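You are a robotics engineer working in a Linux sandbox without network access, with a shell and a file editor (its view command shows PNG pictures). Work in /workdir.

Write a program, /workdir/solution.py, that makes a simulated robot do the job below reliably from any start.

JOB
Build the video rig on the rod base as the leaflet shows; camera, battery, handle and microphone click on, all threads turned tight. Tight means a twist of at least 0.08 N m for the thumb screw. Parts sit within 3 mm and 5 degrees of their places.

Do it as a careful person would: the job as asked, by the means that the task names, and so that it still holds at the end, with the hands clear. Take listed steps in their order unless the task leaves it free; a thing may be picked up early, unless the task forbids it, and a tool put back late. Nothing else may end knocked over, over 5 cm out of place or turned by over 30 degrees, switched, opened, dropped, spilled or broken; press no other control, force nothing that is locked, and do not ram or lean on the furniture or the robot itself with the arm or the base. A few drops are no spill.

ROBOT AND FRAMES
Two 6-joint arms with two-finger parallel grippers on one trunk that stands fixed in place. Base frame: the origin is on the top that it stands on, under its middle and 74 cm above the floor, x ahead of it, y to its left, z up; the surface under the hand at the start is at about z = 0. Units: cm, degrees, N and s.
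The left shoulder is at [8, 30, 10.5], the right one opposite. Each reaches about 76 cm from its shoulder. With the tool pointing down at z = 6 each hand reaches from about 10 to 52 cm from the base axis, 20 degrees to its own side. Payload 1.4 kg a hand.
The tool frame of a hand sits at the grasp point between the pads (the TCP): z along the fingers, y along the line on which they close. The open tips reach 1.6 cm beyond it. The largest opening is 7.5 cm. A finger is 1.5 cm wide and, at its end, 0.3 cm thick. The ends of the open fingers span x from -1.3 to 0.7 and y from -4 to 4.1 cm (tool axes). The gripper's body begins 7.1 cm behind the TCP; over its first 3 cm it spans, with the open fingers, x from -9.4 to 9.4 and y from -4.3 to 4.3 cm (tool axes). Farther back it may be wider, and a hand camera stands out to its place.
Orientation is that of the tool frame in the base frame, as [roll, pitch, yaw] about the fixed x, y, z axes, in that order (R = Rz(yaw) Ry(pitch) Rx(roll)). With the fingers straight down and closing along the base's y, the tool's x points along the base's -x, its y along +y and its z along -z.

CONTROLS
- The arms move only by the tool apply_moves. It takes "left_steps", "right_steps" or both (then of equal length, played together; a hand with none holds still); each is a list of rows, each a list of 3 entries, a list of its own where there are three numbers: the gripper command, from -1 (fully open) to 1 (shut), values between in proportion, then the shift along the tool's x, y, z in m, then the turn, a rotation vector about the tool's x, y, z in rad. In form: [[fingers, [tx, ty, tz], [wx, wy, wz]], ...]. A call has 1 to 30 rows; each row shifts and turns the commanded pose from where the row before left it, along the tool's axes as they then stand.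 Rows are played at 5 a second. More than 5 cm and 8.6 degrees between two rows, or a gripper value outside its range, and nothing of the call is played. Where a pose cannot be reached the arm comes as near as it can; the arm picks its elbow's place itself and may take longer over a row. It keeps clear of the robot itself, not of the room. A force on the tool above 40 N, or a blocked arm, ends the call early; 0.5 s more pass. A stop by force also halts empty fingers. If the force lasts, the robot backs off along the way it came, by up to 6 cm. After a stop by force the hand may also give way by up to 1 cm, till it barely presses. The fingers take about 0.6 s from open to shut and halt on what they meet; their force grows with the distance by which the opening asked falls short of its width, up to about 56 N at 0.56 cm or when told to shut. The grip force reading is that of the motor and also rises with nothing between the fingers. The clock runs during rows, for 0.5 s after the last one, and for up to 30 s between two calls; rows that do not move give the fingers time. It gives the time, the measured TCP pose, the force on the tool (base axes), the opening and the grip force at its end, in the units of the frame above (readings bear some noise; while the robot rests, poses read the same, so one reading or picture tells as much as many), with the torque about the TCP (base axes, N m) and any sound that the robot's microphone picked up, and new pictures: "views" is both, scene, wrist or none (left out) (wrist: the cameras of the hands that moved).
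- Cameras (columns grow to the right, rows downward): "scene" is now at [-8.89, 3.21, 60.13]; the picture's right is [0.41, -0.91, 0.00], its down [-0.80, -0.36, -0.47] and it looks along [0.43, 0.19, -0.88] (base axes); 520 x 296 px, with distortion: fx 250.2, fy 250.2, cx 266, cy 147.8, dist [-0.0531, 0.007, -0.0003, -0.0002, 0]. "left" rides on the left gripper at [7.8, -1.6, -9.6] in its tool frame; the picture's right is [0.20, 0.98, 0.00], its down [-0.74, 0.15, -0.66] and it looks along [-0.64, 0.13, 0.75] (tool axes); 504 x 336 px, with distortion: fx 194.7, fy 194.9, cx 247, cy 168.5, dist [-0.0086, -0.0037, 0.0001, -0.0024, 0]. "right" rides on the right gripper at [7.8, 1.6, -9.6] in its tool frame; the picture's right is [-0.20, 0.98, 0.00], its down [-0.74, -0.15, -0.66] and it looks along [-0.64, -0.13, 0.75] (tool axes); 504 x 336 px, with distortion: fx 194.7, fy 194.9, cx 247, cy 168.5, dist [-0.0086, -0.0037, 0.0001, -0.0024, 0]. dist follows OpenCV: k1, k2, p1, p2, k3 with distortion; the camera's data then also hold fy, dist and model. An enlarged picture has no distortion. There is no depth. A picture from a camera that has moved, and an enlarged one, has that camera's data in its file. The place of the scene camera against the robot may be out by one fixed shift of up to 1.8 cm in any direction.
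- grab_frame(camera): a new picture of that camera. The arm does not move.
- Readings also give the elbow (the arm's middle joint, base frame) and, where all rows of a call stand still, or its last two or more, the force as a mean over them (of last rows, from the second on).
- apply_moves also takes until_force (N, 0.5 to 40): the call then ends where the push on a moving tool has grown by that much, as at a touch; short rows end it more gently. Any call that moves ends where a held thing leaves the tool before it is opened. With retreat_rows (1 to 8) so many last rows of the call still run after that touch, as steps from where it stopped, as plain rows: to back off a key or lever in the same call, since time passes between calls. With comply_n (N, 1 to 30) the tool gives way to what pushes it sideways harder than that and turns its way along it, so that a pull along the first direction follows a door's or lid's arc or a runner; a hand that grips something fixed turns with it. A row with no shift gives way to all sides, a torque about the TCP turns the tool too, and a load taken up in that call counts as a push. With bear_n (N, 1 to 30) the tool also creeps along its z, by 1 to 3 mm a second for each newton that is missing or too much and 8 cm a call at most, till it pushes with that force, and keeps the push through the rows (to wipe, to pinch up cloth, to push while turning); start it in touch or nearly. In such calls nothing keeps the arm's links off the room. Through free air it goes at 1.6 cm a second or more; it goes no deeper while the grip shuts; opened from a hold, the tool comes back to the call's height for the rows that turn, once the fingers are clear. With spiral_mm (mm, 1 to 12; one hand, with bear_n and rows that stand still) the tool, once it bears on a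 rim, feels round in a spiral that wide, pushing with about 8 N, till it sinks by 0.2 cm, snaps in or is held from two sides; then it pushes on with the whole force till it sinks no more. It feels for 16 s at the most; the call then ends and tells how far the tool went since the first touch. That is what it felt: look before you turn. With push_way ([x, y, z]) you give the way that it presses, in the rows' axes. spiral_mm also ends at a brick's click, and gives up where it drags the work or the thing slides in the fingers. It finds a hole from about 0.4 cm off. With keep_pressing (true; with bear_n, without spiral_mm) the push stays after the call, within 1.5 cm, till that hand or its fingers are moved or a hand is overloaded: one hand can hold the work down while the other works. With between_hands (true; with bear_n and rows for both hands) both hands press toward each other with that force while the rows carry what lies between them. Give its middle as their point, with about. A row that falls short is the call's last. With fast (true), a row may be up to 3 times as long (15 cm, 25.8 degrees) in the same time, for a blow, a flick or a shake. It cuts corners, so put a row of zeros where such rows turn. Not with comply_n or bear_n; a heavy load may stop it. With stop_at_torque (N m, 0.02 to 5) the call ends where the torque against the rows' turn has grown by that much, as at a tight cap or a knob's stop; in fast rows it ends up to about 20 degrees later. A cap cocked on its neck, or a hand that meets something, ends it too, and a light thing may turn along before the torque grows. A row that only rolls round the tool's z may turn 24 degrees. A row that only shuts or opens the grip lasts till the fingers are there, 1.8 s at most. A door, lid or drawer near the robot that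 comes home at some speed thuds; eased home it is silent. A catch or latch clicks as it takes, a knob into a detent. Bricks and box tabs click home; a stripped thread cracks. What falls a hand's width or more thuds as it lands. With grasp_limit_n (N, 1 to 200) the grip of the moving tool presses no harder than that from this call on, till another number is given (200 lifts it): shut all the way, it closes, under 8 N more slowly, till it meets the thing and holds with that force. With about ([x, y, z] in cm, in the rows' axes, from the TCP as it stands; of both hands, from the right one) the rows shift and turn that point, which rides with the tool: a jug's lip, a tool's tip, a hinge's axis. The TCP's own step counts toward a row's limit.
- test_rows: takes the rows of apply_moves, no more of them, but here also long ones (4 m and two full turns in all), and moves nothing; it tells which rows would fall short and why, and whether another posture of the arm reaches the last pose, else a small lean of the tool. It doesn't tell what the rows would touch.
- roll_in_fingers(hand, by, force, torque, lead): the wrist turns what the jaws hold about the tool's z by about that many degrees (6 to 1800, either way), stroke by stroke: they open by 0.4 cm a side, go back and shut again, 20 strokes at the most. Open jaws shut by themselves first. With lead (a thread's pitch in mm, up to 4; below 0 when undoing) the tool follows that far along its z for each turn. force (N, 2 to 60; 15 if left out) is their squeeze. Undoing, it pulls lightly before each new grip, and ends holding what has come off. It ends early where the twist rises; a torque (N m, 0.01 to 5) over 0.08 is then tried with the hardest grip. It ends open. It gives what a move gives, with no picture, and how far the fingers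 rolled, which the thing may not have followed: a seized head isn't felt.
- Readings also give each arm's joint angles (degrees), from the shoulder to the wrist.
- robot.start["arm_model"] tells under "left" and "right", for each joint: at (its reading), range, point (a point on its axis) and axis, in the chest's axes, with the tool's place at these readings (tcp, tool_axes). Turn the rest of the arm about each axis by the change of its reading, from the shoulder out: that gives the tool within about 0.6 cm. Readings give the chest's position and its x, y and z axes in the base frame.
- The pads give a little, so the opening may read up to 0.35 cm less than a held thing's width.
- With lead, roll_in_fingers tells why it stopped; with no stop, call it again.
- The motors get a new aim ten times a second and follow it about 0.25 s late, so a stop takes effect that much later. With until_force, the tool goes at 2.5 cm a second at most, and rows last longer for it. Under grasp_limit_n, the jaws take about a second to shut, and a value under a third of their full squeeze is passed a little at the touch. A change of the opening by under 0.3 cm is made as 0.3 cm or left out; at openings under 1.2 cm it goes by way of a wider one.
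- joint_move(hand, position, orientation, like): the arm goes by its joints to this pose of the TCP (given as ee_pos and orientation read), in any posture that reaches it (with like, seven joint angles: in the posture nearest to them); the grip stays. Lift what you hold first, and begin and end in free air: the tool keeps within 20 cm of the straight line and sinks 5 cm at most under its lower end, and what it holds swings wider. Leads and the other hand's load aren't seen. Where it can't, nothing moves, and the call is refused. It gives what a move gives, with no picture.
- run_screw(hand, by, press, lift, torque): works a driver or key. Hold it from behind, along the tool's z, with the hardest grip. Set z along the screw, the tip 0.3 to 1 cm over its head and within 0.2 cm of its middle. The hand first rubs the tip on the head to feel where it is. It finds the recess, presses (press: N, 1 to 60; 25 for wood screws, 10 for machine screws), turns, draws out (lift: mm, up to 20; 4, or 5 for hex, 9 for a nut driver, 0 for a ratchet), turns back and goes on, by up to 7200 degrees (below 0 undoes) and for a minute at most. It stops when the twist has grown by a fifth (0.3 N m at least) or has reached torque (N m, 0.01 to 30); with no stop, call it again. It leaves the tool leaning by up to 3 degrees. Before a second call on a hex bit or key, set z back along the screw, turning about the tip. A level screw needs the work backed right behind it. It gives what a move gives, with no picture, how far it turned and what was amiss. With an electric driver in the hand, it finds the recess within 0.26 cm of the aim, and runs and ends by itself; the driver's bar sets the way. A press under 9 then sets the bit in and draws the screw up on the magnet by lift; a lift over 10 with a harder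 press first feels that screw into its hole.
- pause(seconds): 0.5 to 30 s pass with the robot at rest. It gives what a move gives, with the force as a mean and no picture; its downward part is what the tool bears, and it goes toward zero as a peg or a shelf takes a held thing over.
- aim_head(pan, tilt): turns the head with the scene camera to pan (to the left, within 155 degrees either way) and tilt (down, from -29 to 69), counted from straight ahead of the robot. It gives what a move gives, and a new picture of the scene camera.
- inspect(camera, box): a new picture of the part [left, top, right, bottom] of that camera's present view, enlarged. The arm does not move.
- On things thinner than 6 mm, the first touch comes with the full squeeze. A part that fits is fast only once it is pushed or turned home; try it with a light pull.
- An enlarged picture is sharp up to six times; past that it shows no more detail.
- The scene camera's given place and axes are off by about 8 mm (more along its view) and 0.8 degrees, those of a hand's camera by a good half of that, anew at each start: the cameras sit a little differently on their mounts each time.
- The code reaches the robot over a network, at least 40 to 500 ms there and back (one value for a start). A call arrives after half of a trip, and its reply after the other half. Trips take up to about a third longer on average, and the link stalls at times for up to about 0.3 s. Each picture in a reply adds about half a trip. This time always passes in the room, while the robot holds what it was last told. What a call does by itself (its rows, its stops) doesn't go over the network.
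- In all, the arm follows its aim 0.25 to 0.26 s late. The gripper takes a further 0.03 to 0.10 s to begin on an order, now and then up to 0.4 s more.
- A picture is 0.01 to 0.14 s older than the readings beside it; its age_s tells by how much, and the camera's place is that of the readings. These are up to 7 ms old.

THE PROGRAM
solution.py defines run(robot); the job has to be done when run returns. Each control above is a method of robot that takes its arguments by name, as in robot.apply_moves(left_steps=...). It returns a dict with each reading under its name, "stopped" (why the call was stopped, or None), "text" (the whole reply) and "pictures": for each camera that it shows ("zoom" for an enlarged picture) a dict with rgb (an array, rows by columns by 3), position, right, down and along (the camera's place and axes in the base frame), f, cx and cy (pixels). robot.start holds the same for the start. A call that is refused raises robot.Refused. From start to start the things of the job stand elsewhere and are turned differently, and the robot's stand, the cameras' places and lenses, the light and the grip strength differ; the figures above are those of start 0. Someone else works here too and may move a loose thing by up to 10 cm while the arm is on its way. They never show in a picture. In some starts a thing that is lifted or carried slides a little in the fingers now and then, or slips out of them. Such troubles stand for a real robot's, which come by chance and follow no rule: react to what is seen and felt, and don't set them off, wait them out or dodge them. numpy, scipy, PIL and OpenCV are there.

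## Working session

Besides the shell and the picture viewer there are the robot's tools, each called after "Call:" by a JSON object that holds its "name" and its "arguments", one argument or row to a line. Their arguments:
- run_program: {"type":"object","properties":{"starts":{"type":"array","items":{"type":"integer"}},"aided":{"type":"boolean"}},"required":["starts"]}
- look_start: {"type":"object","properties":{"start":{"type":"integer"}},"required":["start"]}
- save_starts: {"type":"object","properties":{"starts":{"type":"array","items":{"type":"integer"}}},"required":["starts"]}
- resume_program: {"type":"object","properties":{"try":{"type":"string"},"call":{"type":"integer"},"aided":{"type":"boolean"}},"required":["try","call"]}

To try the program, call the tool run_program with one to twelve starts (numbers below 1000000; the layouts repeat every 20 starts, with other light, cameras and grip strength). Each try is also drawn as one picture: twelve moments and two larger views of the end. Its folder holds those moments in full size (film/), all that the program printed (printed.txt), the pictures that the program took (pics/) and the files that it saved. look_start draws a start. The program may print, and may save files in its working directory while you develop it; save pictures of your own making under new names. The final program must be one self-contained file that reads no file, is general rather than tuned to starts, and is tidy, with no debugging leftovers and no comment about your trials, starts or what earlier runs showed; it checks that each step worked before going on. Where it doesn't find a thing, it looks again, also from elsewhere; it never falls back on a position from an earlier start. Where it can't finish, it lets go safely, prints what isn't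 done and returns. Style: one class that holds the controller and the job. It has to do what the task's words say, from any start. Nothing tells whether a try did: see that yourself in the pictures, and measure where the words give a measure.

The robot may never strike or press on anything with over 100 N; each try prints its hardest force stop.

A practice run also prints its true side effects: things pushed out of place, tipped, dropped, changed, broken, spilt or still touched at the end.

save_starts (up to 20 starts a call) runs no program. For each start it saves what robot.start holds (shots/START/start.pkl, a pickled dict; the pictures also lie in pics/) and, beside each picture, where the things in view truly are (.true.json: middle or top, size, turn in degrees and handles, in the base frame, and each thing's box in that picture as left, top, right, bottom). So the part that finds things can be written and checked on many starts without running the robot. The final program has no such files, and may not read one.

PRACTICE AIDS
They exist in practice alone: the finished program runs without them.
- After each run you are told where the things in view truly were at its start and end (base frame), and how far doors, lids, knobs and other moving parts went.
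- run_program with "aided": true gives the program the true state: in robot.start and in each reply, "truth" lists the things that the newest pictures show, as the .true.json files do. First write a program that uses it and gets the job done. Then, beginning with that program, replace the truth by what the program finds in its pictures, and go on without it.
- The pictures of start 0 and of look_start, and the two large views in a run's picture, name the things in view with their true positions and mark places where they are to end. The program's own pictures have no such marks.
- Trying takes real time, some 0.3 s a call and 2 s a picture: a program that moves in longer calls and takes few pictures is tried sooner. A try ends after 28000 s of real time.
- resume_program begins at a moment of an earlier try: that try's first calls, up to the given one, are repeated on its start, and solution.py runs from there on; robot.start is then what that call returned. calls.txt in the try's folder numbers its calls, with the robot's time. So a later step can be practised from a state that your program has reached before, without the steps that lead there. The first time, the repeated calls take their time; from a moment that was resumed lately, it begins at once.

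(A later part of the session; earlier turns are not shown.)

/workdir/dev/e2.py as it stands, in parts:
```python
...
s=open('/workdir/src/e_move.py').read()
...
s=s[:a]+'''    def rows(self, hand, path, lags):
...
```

```bash
cd /workdir; cat src/d_belief.py
```

```text
# ---------------------------------------------------------------- the controller

class RigBuilder:
    """Keeps one joint estimate of the arms, cameras and parts, and builds the rig with it."""

    def __init__(self, robot):
        self.robot = robot
        self.rng = np.random.default_rng(0)
        self.kinds = kinds_of_parts()
        self.stand, self.keep_out = stand_shape(), keep_out_shape()
        self.bench, self.furniture = bench_shapes(base_solids() + holder_solids())
        self.building_room = shape([box(both(7), (-12, 27), (0, 20), "white")], 5)
        self.slots, self.parents, self.values, self.cov = {}, {}, {}, np.zeros((0, 0))
        self.parts, self.entered, self.placed, self.tight, self.snaps = {}, {}, {}, set(), 0
        self.doing, self.handled, self.mishaps, self.fumbles = (None, None), set(), {}, []
        self.false_leads, self.refuted, self.last_seen = [], {}, {}
        self.lenses, self.board = dict(robot.start["pictures"]), {}
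        self.motors, self.grip = {}, {hand: -1.0 for hand in HANDS}
        self.margin, self.headroom = 4.0, 0.0
        self.note(robot.start)
        self.aims = dict(self.motors)
        self.add("stand", "bench", np.eye(4), spread([2, 2, 0.3], [0.8, 0.8, 2]))
        self.add("base", "bench", np.eye(4), np.zeros((6, 6)))
        for hand in HANDS:
            mount = inverse(self.tool_reading(hand)) @ make_view(self.lenses[hand]).given
            self.add(hand + " arm", "stand", np.zeros(6), np.radians(1.6) ** 2 * np.eye(6))
            self.add(hand, hand + " arm", np.eye(4), GIVE)
            self.add(hand + " camera", hand, mount, spread([0.3, 0.3, 0.7], 0.5))

    # ------------------------------------------------------------ the estimate

    def add(self, name, parent, value, cov):
        """Enter a pose on its parent, or an arm's joint offsets, in the estimate."""
        if name not in self.slots:
            self.slots[name] = slice(len(self.cov), len(self.cov) + 6)
            self.cov = np.pad(self.cov, (0, 6))
        slot = self.slots[name]
        self.cov[slot] = self.cov[:, slot] = 0
        self.cov[slot, slot] = cov
        self.parents[name], self.values[name] = parent, value

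    def locate(self, name):
        """A pose in the world, and the rates at which the estimate's errors twist it."""
        if name == "bench":
            return np.eye(4), np.zeros((6, len(self.cov)))
        pose, rates = self.locate(self.parents[name])
        step, own = self.values[name], np.eye(6)
        if step.ndim == 1:
            hand = name.split()[0]
            points, axes, step = skeleton(hand, self.joints(hand))
            own = np.vstack([(np.cross(axes, step[:3, 3] - points) @ step[:3, :3]).T, (axes @ step[:3, :3]).T])
        rates = adjoint(inverse(step)) @ rates
        rates[:, self.slots[name]] += own
        return pose @ step, rates

    def pose(self, name):
        return self.locate(name)[0]

    def relation(self, name, base):
        """One pose as seen from another, with its rates."""
        (pose, rates), (origin, origin_rates) = self.locate(name), self.locate(base)
        seen = inverse(origin) @ pose
        return seen, rates - adjoint(inverse(seen)) @ origin_rates

    def attach(self, name, parent):
        """From now on the part rides on another parent."""
        change = np.eye(len(self.cov))
        self.values[name], change[self.slots[name]] = self.relation(name, parent)
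        self.cov = change @ self.cov @ change.T
        self.parents[name] = parent

    def relabel(self, name, spin):
        """Turn the frame of a part back by one of its symmetries."""
        slot, change = self.slots[name], adjoint(spin)
        self.values[name] = self.values[name] @ inverse(spin)
        self.cov[slot] = change @ self.cov[slot]
        self.cov[:, slot] = self.cov[:, slot] @ change.T

    def squared(self, name):
        return name in PARTS and self.parents[name] in HANDS and self.parts[name].firm

    def slack(self, name, shift, degrees):
        """Covariance of how a part may have moved: between the pads, along its opening, or over the table."""
        kind = self.parts[name]
        if self.parents[name] in HANDS:
            free, origin = (1, 0, 1, 0, 1, 0), inverse(self.values[name])
        elif name in self.entered:
            place = self.entered[name].to
            free, origin = np.r_[place.out, 0, 0, 0] + (place.depth < 0.8), frame(kind.model.middle)
        else:
            free, origin = (1, 1, 0, 0, 0, 1), frame(kind.model.middle, self.pose(name)[:3, :3].T)
        most = np.repeat([shift, degrees], 3)
        least = 0 if self.squared(name) else np.minimum(most / 5, np.repeat([0.06, 2], 3))
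        cov = spread(*np.where(free, most, least).reshape(2, 3))
        return without_spin(kind, adjoint(origin) @ cov @ adjoint(origin).T)

    def doubt(self, name, shift, degrees):
        """Allow for a part having moved by about so much."""
        self.cov[self.slots[name], self.slots[name]] += self.slack(name, shift, degrees)

    def absorb(self, rates, info, pull):
        """Take in a measurement of a twist, given in information form."""
        cross = self.cov @ rates.T
        gain = cross @ np.linalg.inv(np.eye(6) + info @ rates @ cross)
        change = gain @ pull
        self.cov -= gain @ info @ cross.T
        self.cov = (self.cov + self.cov.T) / 2
        for name, slot in self.slots.items():
            value = self.values[name]
            self.values[name] = value + change[slot] if value.ndim == 1 else value @ from_twist(change[slot])

    def ground(self, name):
        """Take in that a loose part neither floats nor sinks into what it lies on."""
        solids = self.model(name).solids
        points = np.vstack([part.points for part in solids])
        rounding = np.concatenate([np.full(len(part.points), part.rounding) for part in solids])
        for highest in (0.65, -0.02, -0.02, -0.02):
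            pose, rates = self.locate(name)
            at = carry(pose, points)
            room = at[:, 2] - rounding - floor_height(at, -0.4)
            propped = min(gaps(model, carry(inverse(place), at), rounding, 0.3).min() for model, place in self.obstacles([name]))
            if room.min() > highest or room.min() < -0.6 or propped < min(room.min(), 0.3):
                break
            rise = np.r_[pose[2, :3], np.cross(points[room.argmin()], pose[2, :3])]
            self.absorb(rates, np.outer(rise, rise) / 0.03 ** 2, -rise * room.min() / 0.03 ** 2)

    def lies_steadily(self, name):
        """Whether a loose part, as estimated, lies on one of its sides or else on an edge or another thing."""
        kind, pose = self.parts[name], self.pose(name)
        downs = (kind.twins[:, None] @ kind.spins)[..., :3, :3] @ -pose[2, :3]
        return (np.max(downs @ np.transpose(kind.rests + kind.falls)) > (0.95 if kind.axis is None else 0.985)
                or np.ptp(floor_height(carry(pose, kind.hull))) > 0 or self.crowding(kind, pose, self.obstacles([name]), 1).min() < 0.4)

    def note(self, reply):
        """Take in the readings of a reply."""
        self.reply = reply
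        self.snaps += str(reply.get("heard")).count("snap") - str(reply.get("heard")).count("pop")
        for hand in HANDS:
            angles = np.radians(reply[hand + "_joint angles"])[[0, 1, 3, 4, 5, 6]] - [0, 0, 0, 0, np.pi / 2, 0]
            angles[[0, 4, 5]] *= -SIDE[hand]
            motors = (angles + solve_arm(hand, self.tool_reading(hand))) / 2
            if hand in self.slots:
                kept, slot = np.exp(-np.linalg.norm(motors - self.motors[hand]) / 0.5), self.slots[hand]
                self.values[hand] = from_twist(kept * to_twist(self.values[hand]))
                self.cov[slot] *= kept
                self.cov[:, slot] *= kept
                self.cov[slot, slot] += (1 - kept ** 2) * GIVE
            self.motors[hand] = motors
        return reply

    def tool_reading(self, hand):
        axes = Rotation.from_euler("xyz", self.reply[hand + "_orientation"], degrees=True).as_matrix()
        return frame(self.reply[hand + "_ee_pos"], axes)

    def opening(self, hand):
        return self.reply[hand + "_grip_width"]

    def burden(self, hand):
        """The middle of what a hand holds, in the tool's frame, and its weight."""
        name = self.held(hand)
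        return (np.zeros(3), 0.0) if name is None else (self.middle(name, self.values[name]), self.parts[name].weight)

    def lag(self, hand):
        """How far the motors trail their aim, beyond what the burden explains."""
        return self.aims[hand] - self.motors[hand] + torques(hand, self.motors[hand], *self.burden(hand)) / STIFFNESS

    def joints(self, hand):
        """The true angles of an arm's joints."""
        motors, play = self.motors[hand], BACKLASH * np.clip(2 * self.lag(hand) / FRICTION_LAG, -1, 1)
        return motors + self.values[hand + " arm"] + sag(hand, motors, *self.burden(hand)) - play

    def joints_for(self, hand, tools, lean=0.0):
        """Joint angles for poses of the tool, which may lean outward by some degrees to reach them."""
        tools = inverse(self.values["stand"]) @ tools @ inverse(self.values[hand])
        joints, used = solve_arm(hand, tools), 0
        for _ in range(5 * (lean > 0)):
            used = np.clip(used + 0.3 * (joints[..., 3] - UPPER[3] + 0.02), 0, np.radians(lean))
            plane = turn(2, joints[..., 0])
            axes = plane @ turn(1, -used) @ np.swapaxes(plane, -1, -2) @ tools[..., :3, :3]
            joints = solve_arm(hand, frame(tools[..., :3, 3], axes))
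        return joints

    def model(self, name):
        if name in HANDS:
            return fingers_shape(self.opening(name))
        return self.bench if name == "bench" else self.parts[name].model

    def middle(self, name, pose=None):
        return carry(self.pose(name) if pose is None else pose, self.model(name).middle[None])[0]

    def held(self, hand):
        return next((name for name in self.parts if self.parents[name] == hand), None)

    def loose(self):
        return [name for name in PARTS if name in self.parts and self.parents[name] not in HANDS and name not in self.entered]

    def surface_height(self, spots):
        """The height of the table, the board or the rod base under spots."""
        on_base = carry(inverse(self.pose("base")), np.c_[spots[:, :2], np.zeros(len(spots))])
        return np.where((np.abs(on_base[:, :2]) < (4.6, 9)).all(1), 4.8, floor_height(spots))

    def free_base(self):
        """From now on, allow for the rod base shifting on the board."""
        self.bench, self.furniture = bench_shapes(holder_solids())
        self.parts["base"] = SimpleNamespace(model=shape(base_solids()), axis=None, faintest=0.3)

    # ------------------------------------------------------------ seeing

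    def take(self, camera, points=None, zoom=6.0):
        """A picture of a camera, enlarged around points of the world if there are any."""
        if points is None:
            picture = self.robot.grab_frame(camera=camera)["pictures"][camera]
        else:
            lens = self.lenses[camera]
            size = np.array(np.shape(lens["rgb"])[1::-1])
            seen = carry(inverse(self.pose(camera + " camera")), points)
            rays = (seen[:, :2] / np.maximum(seen[:, 2:], 1)).clip(-1.5, 1.5)
            square = np.sum(rays ** 2, 1, keepdims=True)
            bent = rays * (1 + lens["dist"][0] * square + lens["dist"][1] * square ** 2)
            pixels = (lens["f"] * bent + [lens["cx"], lens["cy"]]).clip(0, size)
            half = size / 2 * np.clip(np.max(1.15 * np.ptp(pixels, axis=0) / size), 1 / zoom, 0.98)
            middle = np.clip((pixels.min(0) + pixels.max(0)) / 2, half + 1, size - half - 1)
            edges = [int(round(edge)) for edge in np.r_[middle - half, middle + half]]
            picture = self.robot.inspect(camera=camera, box=edges)["pictures"]["zoom"]
        view = make_view(picture)
        view.camera, view.board = camera, self.board.get(camera)
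        return view

    def balls(self, hand, joints=None):
        """The balls of an arm and its hand in the world, in some posture or as they stand now."""
        arm, arm_radii, tool = arm_balls(hand, self.joints(hand) if joints is None else joints)
        middles, radii = hand_balls(hand, self.opening(hand))
        return carry(self.values["stand"], np.vstack([arm, carry(tool @ self.values[hand], middles)])), np.r_[arm_radii, radii]

    def screen(self, camera, name):
        """A test for which points, in a camera's frame, lie behind the arms or behind other things."""
        eye = self.pose(camera + " camera")
        middles, radii = (np.concatenate(column) for column in zip(*map(self.balls, HANDS)))
        middles = carry(inverse(eye), middles)
        reach = np.linalg.norm(middles, axis=1)
        radii = radii + 0.05 + 0.004 * reach
        ahead = (reach > 6) & (name not in HANDS)
        middles, radii, reach = middles[ahead], radii[ahead], reach[ahead]
        others = [(self.model(other), inverse(self.pose(other)) @ eye)
                  for other in ["bench", *self.parts, *{camera} & set(HANDS)] if other != name]

        def blocked(points):
            rays, distance = unit(points), np.linalg.norm(points, axis=1)
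            along = rays @ middles.T
            inside = radii ** 2 - reach ** 2 + along ** 2
            out = np.any((inside > 0) & (along > 0) & (along - np.sqrt(inside.clip(0)) < distance[:, None]), 1)
            for model, into in others:
                out |= hidden(model, into[:3, 3], carry(into, points - 0.25 * rays), None, 0.05)
            return out
        return blocked

    def match(self, view, name, least=0.6, tries=1):
        """The best fit of a known thing to a picture, if it shows well enough."""
        seen, rates = self.relation(name, view.camera + " camera")
        model, blocked = self.model(name), self.screen(view.camera, name)
        cov = rates @ self.cov @ rates.T + about_middle(model, seen, 0.05, 0.3)
        fits = [track(view, model, seen, cov, rng, blocked) for rng in [None] * (name in PARTS) + [self.rng] * tries]
        fit = max((fit for fit in fits if fit), key=lambda fit: fit.support - fit.surprise, default=None)
        if fit is None or fit.count < 20 or fit.share < least or fit.surprise > 24:
            return None
        if name in self.parts:
            fit.colour = colour_match(view, model, fit.pose, blocked)
            if fit.colour < self.parts[name].faintest * least:
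                return None
        return fit

    def observe(self, view, name, least=0.6, tries=1):
        """Take in where a picture shows a known thing."""
        fit = self.match(view, name, least, tries)
        if fit is not None:
            model, (seen, rates) = self.model(name), self.relation(name, view.camera + " camera")
            misfit = about_middle(model, seen, 0.02, 0.1)
            if name in PARTS:
                along_ray = (model.middle - inverse(seen)[:3, 3]) * 0.035 / model.radius
                misfit[:3, :3] += np.outer(along_ray, along_ray)
            if self.squared(name):
                hold = adjoint(inverse(self.values[name]))
                misfit += hold @ spread((0, 0.05, 0), (0.6, 0, 0.6)) @ hold.T
            soften = np.linalg.inv(np.eye(6) + fit.info @ misfit)
            self.absorb(rates, soften @ fit.info, soften @ (fit.info @ fit.twist + fit.pull))
        return fit

    def pinched(self, name):
        """Whether a part that a hand holds reaches in between the pads."""
        pads = carry(inverse(self.values[name]), corners((-0.5, 0, 0.5), 0, (-0.4, 0.3, 0.9, 1.4)))
        return self.parents[name] not in HANDS or gaps(self.model(name), pads, np.zeros(len(pads)), 1).min() < 0.25

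    def follow(self, views, name, slips, least=0.6):
        """Take in where pictures show a part; together they decide whether it has slipped by some cm and degrees."""
        values, cov, outcomes = self.values, self.cov, []
        showing = [self.shows(view.camera, name) > 0.2 for view in views]
        for (shift, degrees), first in [((0, 0), 0), *itertools.product(slips, range(len(views)))]:
            self.values, self.cov = dict(values), cov.copy()
            self.doubt(name, shift, degrees)
            fits = [self.observe(views[first], name, 0.78 if shift else least, 2 if shift else 1)]
            if not shift or fits[0] and self.pinched(name):
                fits += [self.observe(view, name, least) for view in views if view is not views[first]]
                score = sum(fit.support * fit.colour - fit.surprise for fit in fits if fit)
                outcomes.append((0.95 * score - 12 - degrees / 2 if shift else score, any(fits), self.values, self.cov))
            if not shift and any(fits) and all(fit and fit.share > 0.9 and fit.surprise < 6 for fit in itertools.compress(fits, showing)):
                break
        _, seen, self.values, self.cov = max(outcomes, key=lambda outcome: outcome[0])
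        return seen

    def observe_bench(self, views, slips=()):
        """Take in where pictures show the board and the rod base."""
        for view in views:
            self.observe(view, "bench")
        if "base" in self.parts:
            self.doubt("base", 0.02, 0.1)
            self.follow(views, "base", slips)

    def shows(self, camera, name):
        """The share of a part's near side that a camera can see."""
        size = np.array(np.shape(self.lenses[camera]["rgb"])[1::-1])
        view = SimpleNamespace(f=self.lenses[camera]["f"], size=size, centre=size / 2)
        return near_side(view, self.model(name), self.relation(name, camera + " camera")[0], self.screen(camera, name))[2].mean()

    def outline_of(self, name, grow=0.0):
        points = carry(self.pose(name), self.model(name).points)
        return np.vstack([points + grow * way for way in (X, -X, Y, -Y)])

    def learn_board(self, view):
        """Take the board's colour in this camera as the reference for all other colours."""
        points = carry(inverse(self.pose(view.camera + " camera")), corners(np.arange(-9, 20), np.arange(-34, 48), 0.85))
        points = points[in_picture(view, project(view, points))]
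        column, row = project(view, points[~self.screen(view.camera, None)(points)]).astype(int).T
        view.board = self.board[view.camera] = np.median(view.image[row, column], 0)

    # ------------------------------------------------------------ finding things

    def aim_head(self, pan, tilt):
        before = self.lenses["scene"]
        self.lenses["scene"] = self.note(self.robot.aim_head(pan=pan, tilt=tilt))["pictures"]["scene"]
        view = make_view(self.lenses["scene"])
        error = inverse(make_view(before).given) @ self.values["scene camera"] if "scene camera" in self.slots else np.eye(4)
        self.add("scene camera", "stand", view.given @ error, spread(1.3, 0.9))
        view.camera = "scene"
        return view

    def tiles(self):
        """Two enlarged scene pictures that cover the work area."""
        return [self.take("scene", corners((-12, 22), both(19, y), 2), 2.0) for y in (-15, 29)]

    def find_bench(self):
        spots = corners(np.arange(14, 48, 0.6), np.arange(-48, 48, 0.6), 0)
        for pan, tilt in ((0, 55), (-20, 52), (20, 52)):
            view = self.aim_head(pan, tilt)
            pixels = project(view, carry(inverse(view.given), spots))
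            column, row = pixels[in_picture(view, pixels)].astype(int).T
            colours = view.image[row, column]
            warmth = np.log((colours[:, 1] + 20) / (colours[:, 2] + 20))
            view.board = np.median(colours[warmth > np.percentile(warmth, 60)], 0)
            fits = [track(view, self.bench, inverse(view.given) @ pose, spread(1.3, [1, 1, 2]), self.rng)
                    for _, pose in 2 * guesses(view, view.given, self.bench, 0, [-Z], spots[:, :2], lambda at: 0 * at[:, 0], 2)]
            fit = max((fit for fit in fits if fit), key=lambda fit: fit.support, default=None)
            if fit is None or fit.share < 0.45:
                continue
            found = view.given @ fit.pose
            self.values["stand"] = inverse(frame(found[:3, 3] * [1, 1, 0], turn(2, np.arctan2(found[1, 0], found[0, 0]))))
            self.values["scene camera"] = inverse(fit.pose @ self.values["stand"])
            views = self.tiles()
            if all([self.observe(tile, "bench", 0.45, 2) for tile in views]):
                self.learn_board(view)
                return self.find_leaflet(view)
        raise RuntimeError("the rod base was not found")

    def find_leaflet(self, view):
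        """See where the leaflet leans behind the board."""
        model, eye = leaflet_shape(), self.pose("scene camera")
        poses = [frame((25.5, y, 0.7), turn(1, np.radians(30.2))) for y in np.arange(-10, 23, 4)]
        cov = about_middle(model, poses[0], (2, 2, 0.05), (0.05, 0.2, 3))
        fits = [fit for pose in poses if (fit := track(view, model, inverse(eye) @ pose, cov, self.rng)) and fit.share > 0.6]
        if fits:
            self.keep_out = keep_out_shape(eye @ max(fits, key=lambda fit: fit.support).pose)

    def mask_known(self, view):
        """Rule out the colours of what has been found already, where it lies in the picture."""
        view.colours = None
        maps, back = colour_maps(view), inverse(self.pose(view.camera + " camera"))
        for hand in HANDS:
            middles, radii = self.balls(hand)
            for middle, radius in zip(carry(back, middles), radii):
                if middle[2] > 6:
                    for colour in LOOK_ALIKES[1]:
                        cv2.circle(maps[COLOURS.index(colour)], tuple(project(view, middle).astype(int).tolist()),
                                   int(view.f * radius / middle[2]), 0.1, -1)
        for model, pose in self.obstacles():
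            seen = back @ pose
            for part in model.solids[:1] if model is self.keep_out else model.solids:
                points = carry(seen, part.points + part.rounding * np.sign(part.points - part.middle))
                if points[:, 2].min() > 2:
                    rim = cv2.convexHull(np.round(project(view, points)).astype(np.int32))
                    for colour in next(group for group in LOOK_ALIKES if part.colour in group):
                        cv2.fillConvexPoly(maps[COLOURS.index(colour)], rim, 0.1)

    def clashes(self, kind, pose):
        """Whether a part at this pose would lie inside something else."""
        points = carry(pose, kind.hull)
        return any(np.mean(gaps(model, carry(inverse(at), points), np.zeros(len(points)), 0.1) < -0.3) > 0.25
                   for model, at in self.obstacles())

    def identify(self, view, name, near, reach):
        """Look for a part within reach of a point of the world, and enter it if it is clearly there."""
        kind, eye = self.kinds[PARTS[name]], self.pose(view.camera + " camera")
        self.mask_known(view)
        steps = np.arange(-reach, reach + 0.1, 0.3)

        def likely(downs, count):
            spots = corners(steps, steps, 0)[:, :2] + near[:2]
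            return [pose for _, pose in guesses(view, eye, kind.model, kind.key, downs, spots, self.surface_height, count)
                    if not self.clashes(kind, pose)]
        poses = [(pose, OVERHANGING if np.ptp(floor_height(carry(pose, kind.hull))) else RESTING, 1.0)
                 for pose in likely(kind.rests + kind.falls, 10)]
        if name in self.handled:
            poses += [(pose, PROPPED, 0.85) for pose in likely(kind.tilts, 25)]
        poses += [(seat, SEATED, 1.2) for seat in SEATS.get(PARTS[name], []) if np.linalg.norm(seat[:2, 3] - near[:2]) < reach + 2]
        blocked, best = self.screen(view.camera, name), (0, None, None)
        for (pose, play, bonus), rng in itertools.product(poses, (None, self.rng)):
            fit = track(view, kind.model, inverse(eye) @ pose, looseness(kind, pose, *play), rng, blocked)
            if fit is not None and fit.count > 25 and fit.share > 0.74:
                colour, shown = colour_match(view, kind.model, fit.pose, blocked), near_side(view, kind.model, fit.pose, blocked)[2]
                score = bonus * fit.support * colour ** 2
                clear = colour > max(kind.faintest, 0.43 / fit.share) and shown.mean() > 0.55
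                if clear and score > best[0] and (play is SEATED or not self.clashes(kind, eye @ fit.pose)):
                    best = score, eye @ fit.pose, play
        if best[1] is None:
            return False
        expected = self.values[name][:3, :3] if name in self.handled else AS_LAID_OUT
        pose = max(best[1] @ kind.twins, key=lambda twin: np.sum(twin[:3, :3] * expected))
        self.add(name, "bench", pose, looseness(kind, pose, *best[2]))
        self.parts[name] = kind
        self.observe(view, name)
        if best[2] is not SEATED:
            self.ground(name)
        if best[2] in (OVERHANGING, PROPPED):
            ray = np.r_[0.4 * unit((eye[:3, 3] - self.middle(name)) @ self.pose(name)[:3, :3]), 0, 0, 0]
            self.cov[self.slots[name], self.slots[name]] += np.outer(ray, ray)
        return True

    def search(self, views, names):
        """Look for parts all over some pictures, and check each likely place in an enlarged one."""
        spots = corners(np.arange(-26, 28, 0.4), np.arange(-48, 60, 0.4), 0)[:, :2]
        for name in names:
            kind, likely = self.kinds[PARTS[name]], []
            for view in views:
                view.board = self.board[view.camera]
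                self.mask_known(view)
                eye, blocked = self.pose(view.camera + " camera"), self.screen(view.camera, name)
                likely += [(score, pose, view.camera) for score, pose in
                           guesses(view, eye, kind.model, kind.key, kind.rests + kind.falls, spots, self.surface_height, 6)
                           if not self.clashes(kind, pose)]
                likely += [(0.9 * colour_match(view, kind.model, inverse(eye) @ seat, blocked) ** 2, seat, view.camera)
                           for seat in SEATS.get(PARTS[name], [])]
            leads, tried = [], []
            for score, pose, camera in likely:
                near = carry(pose, kind.model.solids[kind.key].middle[None])[0]
                failures = sum(other == name and np.linalg.norm(near - spot) < 2 for other, spot in self.false_leads)
                refuted = camera == "scene" and np.linalg.norm(near - self.refuted.get(name, np.inf)) < 2
                leads += [(score * 0.7 ** failures, near, pose, camera)] * int(score > 0.1 and not refuted)
            for _, near, pose, camera in sorted(leads, key=lambda lead: -lead[0]):
                if len(tried) == 5 or any(np.linalg.norm(near - other) < 2 for other in tried):
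                    continue
                zoom = self.take(camera, carry(pose, 1.3 * (kind.model.points - kind.model.middle) + kind.model.middle),
                                 6.0 if camera == "scene" else 3.0)
                if self.identify(zoom, name, near, min(3.0, 0.6 * kind.model.radius + 0.3)):
                    break
                tried.append(near)
                self.false_leads.append((name, near))

    def missing(self):
        return [name for name in PARTS if name not in self.parts]

    def forget(self, name):
        self.last_seen[name] = self.pose(name)[:3, 3]
        self.attach(name, "bench")
        self.parts.pop(name, None)
        self.entered.pop(name, None)
        self.placed = {step: other for step, other in self.placed.items() if other != name}
```

View /workdir/start0/pics/000_scene.png

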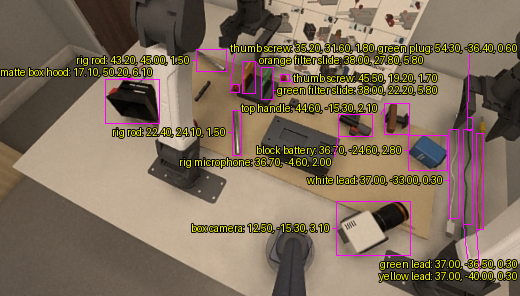

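```bash
cd /workdir; ls pics pics/* start0 start0/* | head -60; grep -l "leaf" dev/*.py | head -20
```

```text
pics:

start0:
pics

start0/pics:
000_left.json
000_left.png
000_right.json
000_right.png
000_scene.json
000_scene.png
dev/core.py
dev/core047.py
dev/e3.py
dev/hooks.py
dev/sol050.py
dev/t25.py
dev/t39.py
dev/t40.py
dev/t47.py
dev/t48.py
dev/t51.pyls: cannot access 'pics/*': No such file or directory
```

```bash
cd /workdir; cat dev/e3.py | head -40; ls runs | head -40; ls /tmp/*.png | head -50
```

```text
from ed import sub
f='e_move.py'
sub(f, '''(((2, 6, 3), 32), ((0, 0, 3), 27), ((6, 8, 2), 26), ((0, -3, 3), 25), ((0, 5, 3), 24),
                             ((3, 3, 3), 30), ((5, 0, 3), 28), ((0, 0, 3), 34)):
            if not self.peer(hand, np.array(point) + 3 * SIDE[hand] * Y, reach, used):''',
'''(((2, 6), 30), ((0, 0), 25), ((6, 8), 23), ((0, -3), 23), ((0, 5), 22), ((3, 3), 28), ((5, 0), 26), ((0, 0), 32)):
            if not self.peer(hand, np.r_[point, 5] + 3 * SIDE[hand] * Y, reach, used):''')
sub(f, '''        self.park(HANDS[hand == "left"])
        for point''', '''        for point''')
sub(f, '''        yaw, lean, side = np.radians(corners(np.arange(-180, 180, 15), np.arange(-45, 76, 15), (-45''',
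 '''        self.clear_for(hand)
        yaw, lean, side = np.radians(corners(np.arange(-180, 180, 15), np.arange(-45, 76, 15), (-45''')
sub(f, '''        if self.held(HANDS[hand == "left"]) is None:
            self.park(HANDS[hand == "left"])
        self.glide(hand, self.route(hand, joints))

    def park(self, hand):
        if np.abs(self.joints(hand) - parked(hand)).max() > 0.2:
            self.glide(hand, self.route(hand, parked(hand)))
''', '''        self.park(other_hand(hand))
        self.glide(hand, self.route(hand, joints))

    def idle(self, hand):
        """Whether a hand is empty but still out over the work."""
        return self.held(hand) is None and np.abs(self.joints(hand) - parked(hand)).max() > 0.2

    def park(self, *hands):
        for hand in filter(self.idle, hands):
            self.glide(hand, self.route(hand, parked(hand)))
''')
sub(f, 'self.clear_for(hand)', 'self.park(other_hand(hand))')
sub(f, 'HANDS[hand == "left"]', 'other_hand(hand)', 0)
sub('b_arm.py', '''def parked(hand):''', '''def other_hand(hand):
    return HANDS[hand == "left"]


def parked(hand):''')
sub('c_parts.py', 'HANDS[giver == "left"]', 'other_hand(giver)')

f='f_plan.py'
002_start1
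003_start0
004_start0
005_start0
006_start0
007_start1
007_start19
007_start7
007_start9
008_start0
009_start0
010_start0
011_start0
012_start14
013_start10
014_start14
015_start1
015_start9
016_start0
016_start1
016_start2
016_start3
016_start4
016_start5
016_start6
016_start7
016_start8
016_start9
017_start0
018_start2
019_start1
019_start3
019_start4
019_start5
019_start6
019_start8
019_start9
020_start26
020_start4
021_start4
/tmp/f0.png
/tmp/f1.png
/tmp/f2.png
/tmp/f3.png
/tmp/f_battery.png
/tmp/f_bench.png
/tmp/f_camera.png
/tmp/f_handle.png
/tmp/f_hood.png
/tmp/f_mic.png
/tmp/f_rod.png
/tmp/f_screw.png
/tmp/f_slide.png
/tmp/f_support.png
/tmp/grip.png
/tmp/h.png
/tmp/m.png
/tmp/m2.png
/tmp/o.png
/tmp/o2.png
/tmp/ov.png
```

```bash
cd /workdir; for r in 002_start1 003_start0 004_start0 005_start0 006_start0 007_start1 008_start0 009_start0 010_start0 011_start0 012_start14; do echo $r: $(ls runs/$r | tr '\n' ' ' | cut -c1-300) "| pics" $(ls runs/$r/pics 2>/dev/null | wc -l); done; ls /tmp/*.py /tmp/*.jpg 2>/dev/null | head
```

```text
002_start1: pics | pics 6
003_start0: calls.txt film film.png pics printed.txt solution.py | pics 20
004_start0: film film.png pics printed.txt solution.py | pics 6
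005_start0: film film.png pics printed.txt solution.py | pics 6
006_start0: calls.txt film film.png pics printed.txt s.png solution.py | pics 24
007_start1: calls.txt film film.png log.json pics printed.txt solution.py truth.json | pics 30
008_start0: calls.txt film film.png pics printed.txt solution.py | pics 6
009_start0: calls.txt film film.png pics printed.txt solution.py | pics 32
010_start0: calls.txt film film.png pics printed.txt solution.py | pics 16
011_start0: calls.txt film film.png pics printed.txt solution.py | pics 18
012_start14: calls.txt film film.png log.json pics printed.txt solution.py | pics 24
/tmp/core_old.py
/tmp/e.py
/tmp/r.py
/tmp/t1.py
/tmp/t2.py
```

```bash
cd /workdir; for r in 003_start0 006_start0 009_start0 010_start0 011_start0; do echo "== $r"; ls runs/$r/pics | grep png | tr '\n' ' '; echo; cut -c1-160 runs/$r/calls.txt | head -16; done
```

```text
== 003_start0
000_left.png 000_right.png 000_scene.png 001_scene.png 002_zoom.png 003_zoom.png 004_zoom.png 005_scene.png 006_scene.png 007_scene.png 
1 1.5 s aim_head
2 2.0 s inspect
3 2.6 s inspect
4 3.2 s inspect
5 5.0 s aim_head
6 7.0 s aim_head
7 9.5 s aim_head
== 006_start0
000_left.png 000_right.png 000_scene.png 003_scene.png 004_zoom.png 005_zoom.png 006_zoom.png 007_zoom.png 008_zoom.png 009_zoom.png 010_zoom.png 011_zoom.png 
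1 1.2 s joint_move
2 2.5 s joint_move
3 4.1 s aim_head
4 4.8 s inspect
5 5.3 s inspect
6 5.8 s inspect
7 6.4 s inspect
8 7.0 s inspect
9 7.6 s inspect
10 8.1 s inspect
11 8.7 s inspect
== 009_start0
000_left.png 000_right.png 000_scene.png 003_left.png 004_zoom.png 005_zoom.png 006_zoom.png 008_zoom.png 009_zoom.png 010_zoom.png 011_zoom.png 012_zoom.png 013_zoom.png 014_zoom.png 015_zoom.png 016_zoom.png 
1 1.9 s joint_move
2 3.3 s joint_move
3 3.6 s grab_frame
4 4.2 s inspect
5 4.7 s inspect
6 5.2 s inspect
7 5.7 s inspect
8 6.4 s inspect
9 6.9 s inspect
10 7.4 s inspect
11 7.9 s inspect
12 8.5 s inspect
13 9.2 s inspect
14 9.7 s inspect
15 10.3 s inspect
== 010_start0
000_left.png 000_right.png 000_scene.png 004_left.png 006_zoom.png 007_zoom.png 008_zoom.png 009_zoom.png 
1 1.9 s joint_move
2 3.3 s joint_move
3 4.8 s joint_move
4 5.1 s grab_frame
5 5.6 s inspect
6 6.1 s inspect
7 6.6 s inspect
8 7.2 s inspect
== 011_start0
000_left.png 000_right.png 000_scene.png 006_zoom.png 007_zoom.png 008_zoom.png 009_zoom.png 010_zoom.png 011_zoom.png 
1 1.9 s joint_move
2 3.3 s joint_move
3 4.8 s joint_move
4 6.6 s pause
5 6.9 s inspect
6 7.5 s inspect
7 8.0 s inspect
8 8.5 s inspect
9 9.2 s inspect
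10 9.7 s inspect
```

```bash
cd /workdir; python3 - <<'EOF'
import cv2,numpy as np,glob
fs=sorted(glob.glob('runs/011_start0/pics/*zoom.png'))
ims=[cv2.imread(f) for f in fs];print([i.shape for i in ims])
ims=[cv2.resize(i,(630,420)) for i in ims]
cv2.imwrite('/tmp/h.png',np.vstack([np.hstack(ims[i:i+2]) for i in (0,2,4)]))
EOF
```

```text
[(332, 504, 3), (332, 504, 3), (332, 504, 3), (332, 504, 3), (332, 504, 3), (332, 504, 3)]
```

View /tmp/h.png

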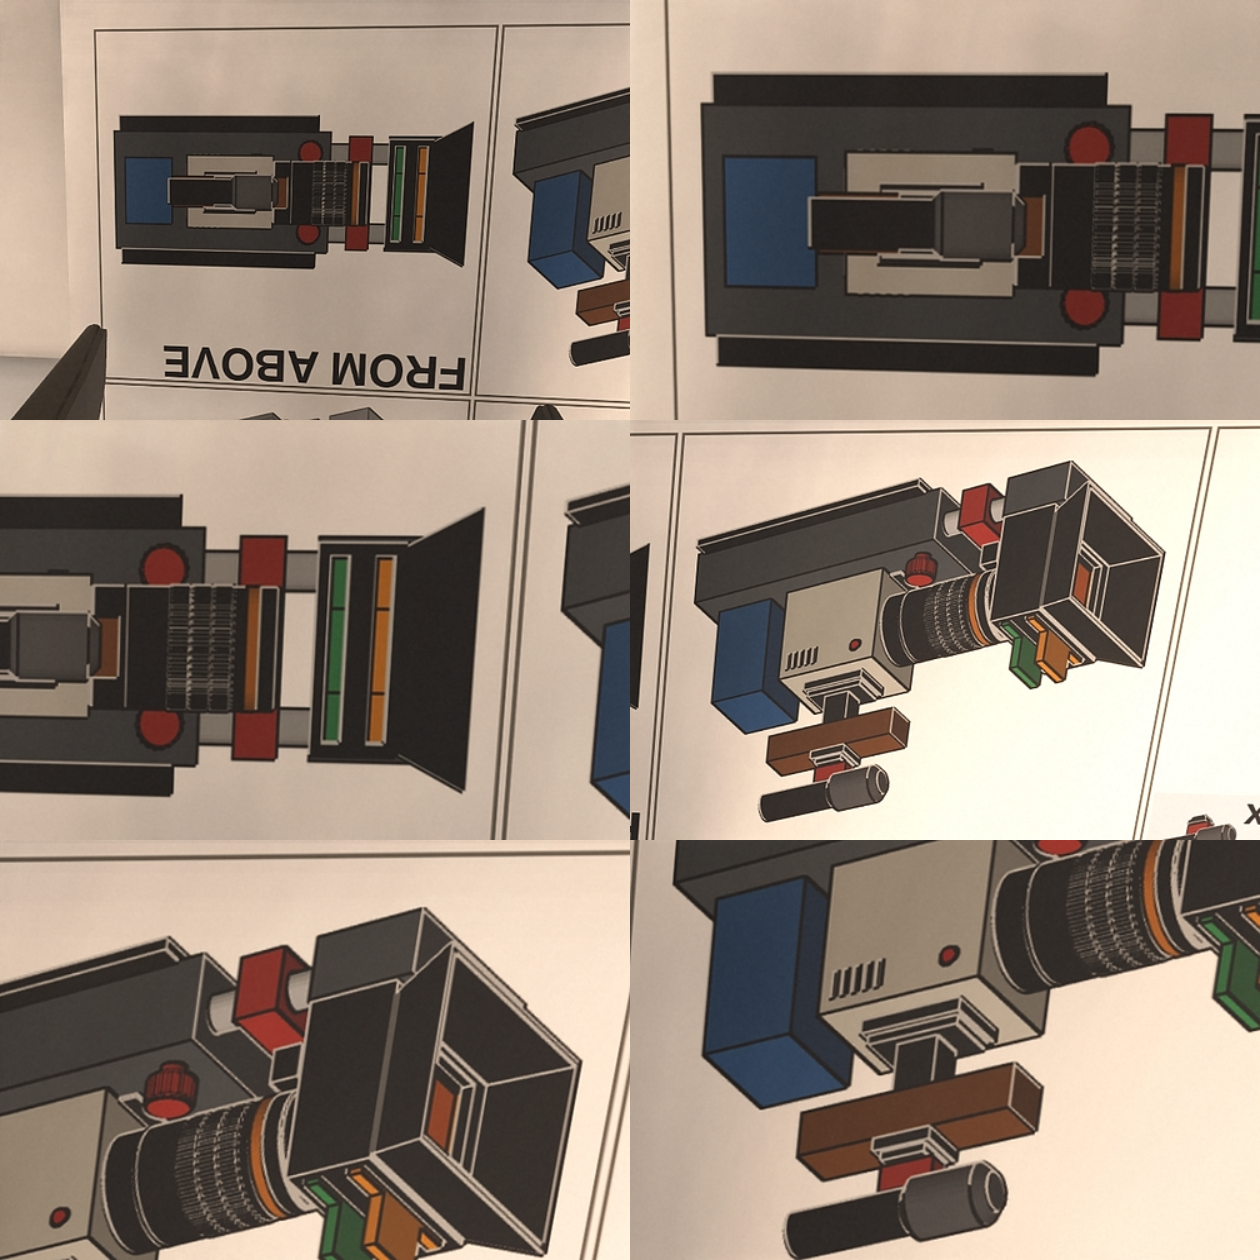

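```bash
cd /workdir; cat > /tmp/leaf.py <<'EOF'
import cv2,numpy as np,json,glob
from scipy.ndimage import map_coordinates
np.set_printoptions(suppress=True,precision=3,linewidth=170)
def load(n):
    f=f'runs/011_start0/pics/{n:03d}_zoom';j=json.load(open(f+'.json'))
    K=np.array([[j['f'],0,j['cx']],[0,j['f'],j['cy']],[0,0,1]]);R=np.array([j['right'],j['down'],j['along']])
    return cv2.imread(f+'.png').astype(float),K@R
A,PA=load(6);g=A.mean(2)
def line(p,q):
    p,q=np.array(p)*.8,np.array(q)*.8;n=np.array([q[1]-p[1],p[0]-q[0]]);n/=np.linalg.norm(n);pts=[]
    for t in np.linspace(.05,.95,60):
        c=p+t*(q-p);s=np.linspace(-2.2,2.2,45);v=map_coordinates(g,[c[1]+s*n[1],c[0]+s*n[0]],order=3);pts.append(c+s[v.argmin()]*n)
    pts=np.array(pts);vx,vy,x,y=cv2.fitLine(pts.astype(np.float32),cv2.DIST_HUBER,0,1e-3,1e-3).ravel();l=np.array([vy,-vx,vx*y-vy*x]);print(np.std(pts@l[:2]+l[2]));return l
C=np.array([(95,30),(498,25),(473,395),(106,379)],float);C[:,1]*=332/420/.8
L=[line(C[i],C[(i+1)%4]) for i in range(4)]
X=np.array([np.cross(L[i-1],L[i]) for i in range(4)]);X=X[:,:2]/X[:,2:];print(X,C*.8)
H=cv2.getPerspectiveTransform(np.float32([[0,0],[2000,0],[2000,1800],[0,1800]]),np.float32(X))
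out=[]
for n in (7,8):
    B,PB=load(n);out.append(cv2.warpPerspective(B,PB@np.linalg.inv(PA)@H,(2000,1800),flags=cv2.INTER_CUBIC|cv2.WARP_INVERSE_MAP))
m=out[0].copy();m[:,1200:]=out[1][:,1200:];np.save('/tmp/leaf.npy',m)
cv2.imwrite('/tmp/h.png',m[350:1250].clip(0,255))
EOF
python3 /tmp/leaf.py
```

```text
0.0888602358913928
1.4430714831477887
0.09566774790800764
0.7590012499546946
[[ 75.316  23.686]
 [396.89   19.983]
 [377.454 311.858]
 [ 82.174 298.241]] [[ 76.     23.714]
 [398.4    19.762]
 [378.4   312.238]
 [ 84.8   299.59 ]][ WARN:0@2.082] global loadsave.cpp:1063 imwrite_ Unsupported depth image for selected encoder is fallbacked to CV_8U.
```

View /tmp/h.png

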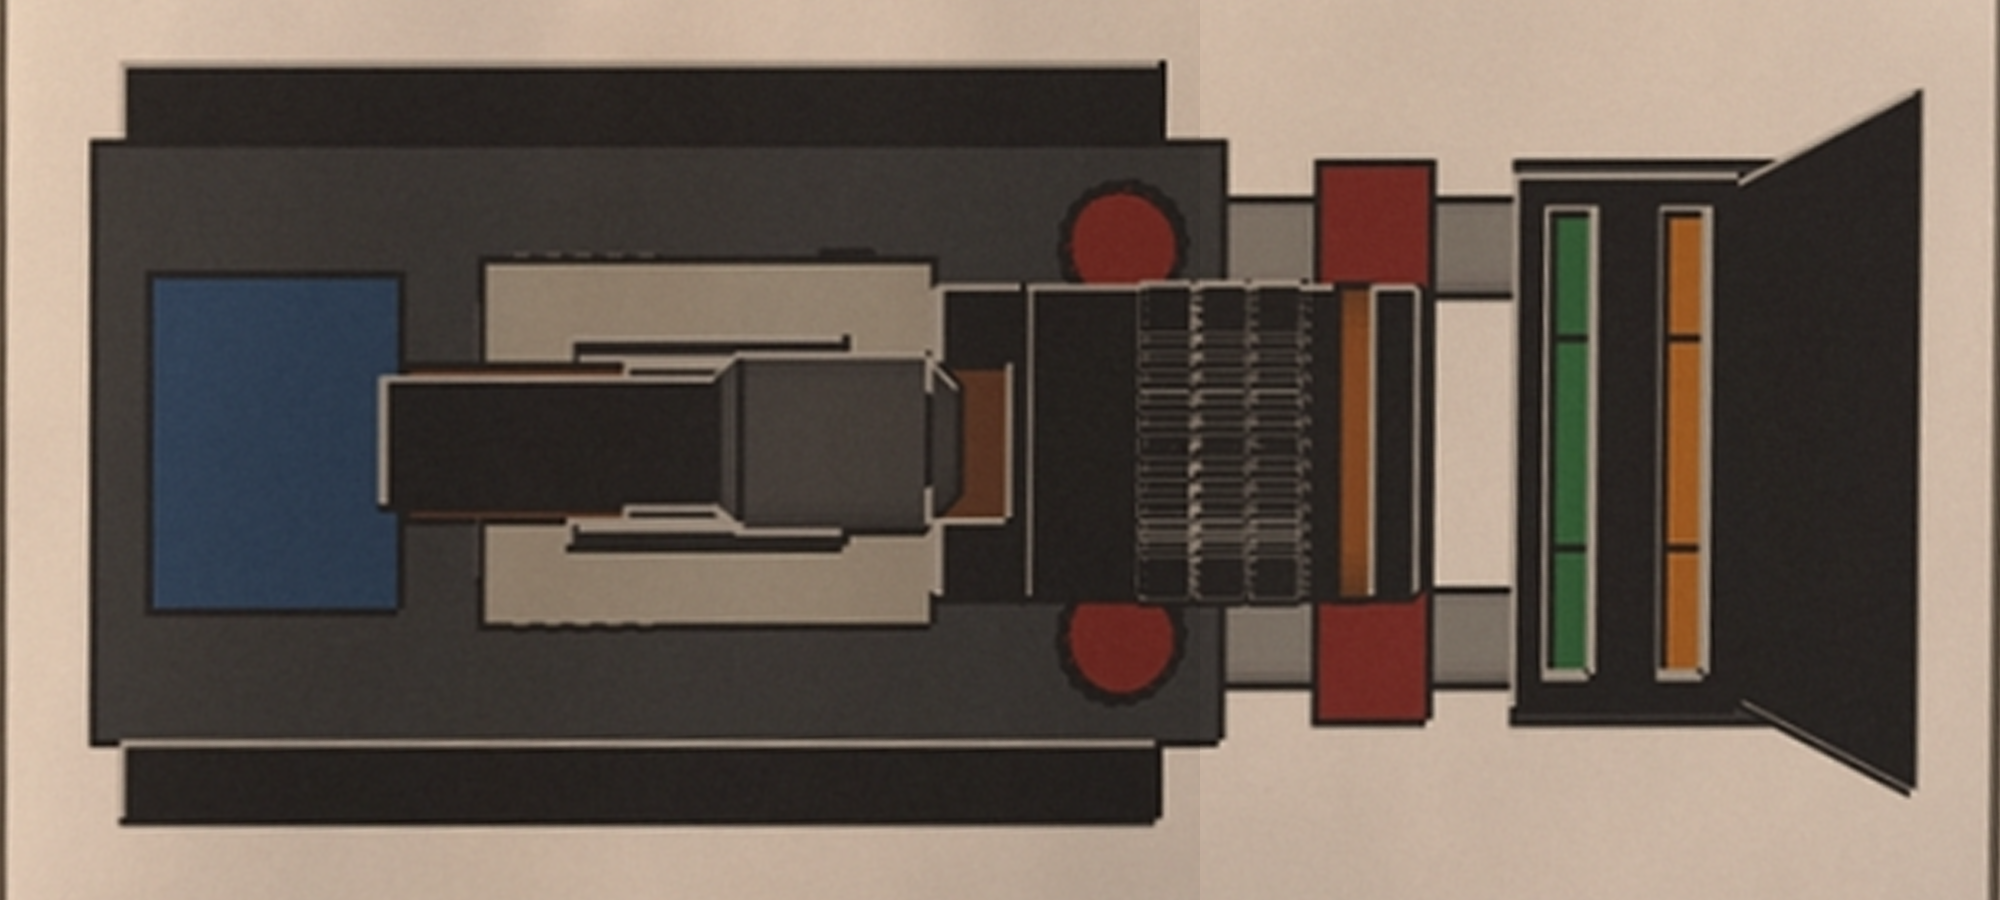

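```bash
cd /workdir/dev; python3 - <<'EOF'
import pickle,glob,numpy as np,collections,re
cnt=collections.Counter()
for run in sorted(glob.glob('/workdir/runs/0[45][0789]_*')):
    try: c=pickle.load(open(run+'/calls.pkl','rb'))
    except Exception: continue
    base=None;ys=[]
    for n,name,k,r in c:
        for t in r.get('truth') or []:
            if t['name']=='rod base': base=t
        for t in r.get('truth') or []:
            if t['name']=='matte box hood' and base:
                d=np.array(t['centre'])-base['centre']
                if abs(d[0])<.5 and 16<d[1]<17.3: ys.append(round(d[1],1))
    if ys: print(run[14:],sorted(collections.Counter(map(float,ys)).items()))
EOF
grep -A60 "PUT hood left hood" ../runs/050_start33/log.txt | grep "advance\|see .*hood" | cut -c1-200 | tail -14
```

```text
047_start0 [(16.9, 357), (17.0, 80), (17.1, 75), (17.2, 1)]
047_start11 [(16.8, 140), (16.9, 352), (17.0, 46)]
047_start2 [(16.8, 118), (16.9, 255), (17.1, 4)]
047_start4 [(16.9, 61), (17.0, 308)]
047_start5 [(16.9, 32), (17.0, 107), (17.1, 249)]
047_start6 [(16.8, 5), (16.9, 362)]
047_start8 [(16.8, 60), (16.9, 373)]
047_start9 [(16.8, 3), (16.9, 29), (17.0, 339)]
049_start1 [(16.8, 5), (16.9, 344), (17.1, 3), (17.2, 1)]
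049_start12 [(16.8, 113), (16.9, 265), (17.0, 7)]
049_start13 [(16.8, 5), (16.9, 296), (17.0, 3), (17.2, 1)]
049_start14 [(16.8, 51), (16.9, 585)]
049_start15 [(16.8, 5), (16.9, 402), (17.0, 3), (17.1, 1)]
049_start16 [(16.8, 5), (16.9, 399), (17.0, 119), (17.1, 4)]
049_start17 [(16.9, 211), (17.0, 302), (17.1, 1)]
049_start19 [(16.9, 381), (17.0, 15), (17.1, 1)]
049_start3 [(16.8, 5), (16.9, 380), (17.1, 1)]
049_start7 [(16.8, 62), (16.9, 511), (17.0, 41)]
050_start20 [(16.8, 5), (16.9, 365), (17.0, 3), (17.2, 1)]
050_start22 [(16.8, 216), (16.9, 163), (17.1, 3)]
050_start24 [(16.9, 347), (17.0, 3), (17.1, 3), (17.2, 1)]
050_start25 [(16.8, 5), (16.9, 351), (17.2, 4)]
050_start27 [(16.8, 61), (16.9, 346), (17.0, 163)]
050_start28 [(16.8, 7), (16.9, 359)]
050_start29 [(16.9, 5), (17.0, 375), (17.1, 3)]
050_start30 [(16.8, 5), (16.9, 422), (17.0, 51)]
050_start31 [(16.8, 5), (16.9, 348)]
050_start33 [(16.8, 5), (16.9, 346), (17.0, 48)]
050_start34 [(16.8, 21), (16.9, 580), (17.0, 36)]
050_start38 [(16.9, 342), (17.0, 105), (17.1, 39), (17.2, 1)]
[660 1707s 2109r]   see left:hood share 0.93 n 360 surprise 0.7 moved 0.01cm 0.0deg colour 0.86
[660 1707s 2109r]   see scene:hood share 0.94 n 398 surprise 1.9 moved 0.02cm 0.1deg colour 0.87
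[662 1714s 2117r]   advance to 3.15 got 3.42 lag [-0.02  0.16 -0.04 -0.22  0.53 -0.22] F [0.2, -0.5, -1.4] side [-0.07 -0.05  0.04] [ 0.59 -0.03  0.02]
[663 1718s 2123r]   advance to 2.50 got 2.54 lag [ 0.17  0.24 -0.02 -0.3   0.32 -0.12] F [0.1, 0.4, -2.3] side [-0.16 -0.03  0.07] [ 0.36  0.   -0.3 ]
[664 1721s 2127r]   advance to 1.24 got 1.48 lag [-0.14  0.23 -0.04 -0.22  0.07 -0.27] F [0.0, -0.2, -2.0] side [-0.07 -0.01  0.07] [0.18 0.02 0.04]
[665 1724s 2134r]   advance to 0.18 got 0.55 lag [-0.38 -0.03  0.21 -0.42  0.12 -0.46] F [0.0, 0.9, -1.1] side [ 0.02 -0.03  0.07] [0.38 0.19 0.12]
[666 1726s 2138r]   advance to -0.04 got 0.14 lag [-0.09  0.07  0.13 -0.29  0.18 -0.03] F [-0.9, 0.4, -1.2] side [-0.01 -0.02  0.08] [0.2  0.03 0.21]
[668 1726s 2141r]   see left:hood share 0.94 n 361 surprise 0.7 moved 0.01cm 0.0deg colour 0.86
[668 1726s 2141r]   see scene:hood share 0.98 n 353 surprise 4.1 moved 0.03cm 0.1deg colour 0.87
[669 1730s 2146r]   advance to -0.27 got -0.05 lag [-0.02  0.23  0.06 -0.41  0.38 -0.05] F [-0.7, 1.1, -0.6] side [-0.1  -0.03  0.11] [ 0.39 -0.02  0.13]
[671 1730s 2148r]   see left:hood share 0.93 n 362 surprise 0.7 moved 0.01cm 0.1deg colour 0.86
[671 1730s 2148r]   see scene:hood share 0.98 n 342 surprise 1.3 moved 0.02cm 0.1deg colour 0.87
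[678 1737s 2159r]   see left:hood share 0.94 n 385 surprise 2.7 moved 0.12cm 0.7deg colour 0.87
[678 1737s 2159r]   see scene:hood share 0.94 n 397 surprise 2.4 moved 0.11cm 0.7deg colour 0.89
```

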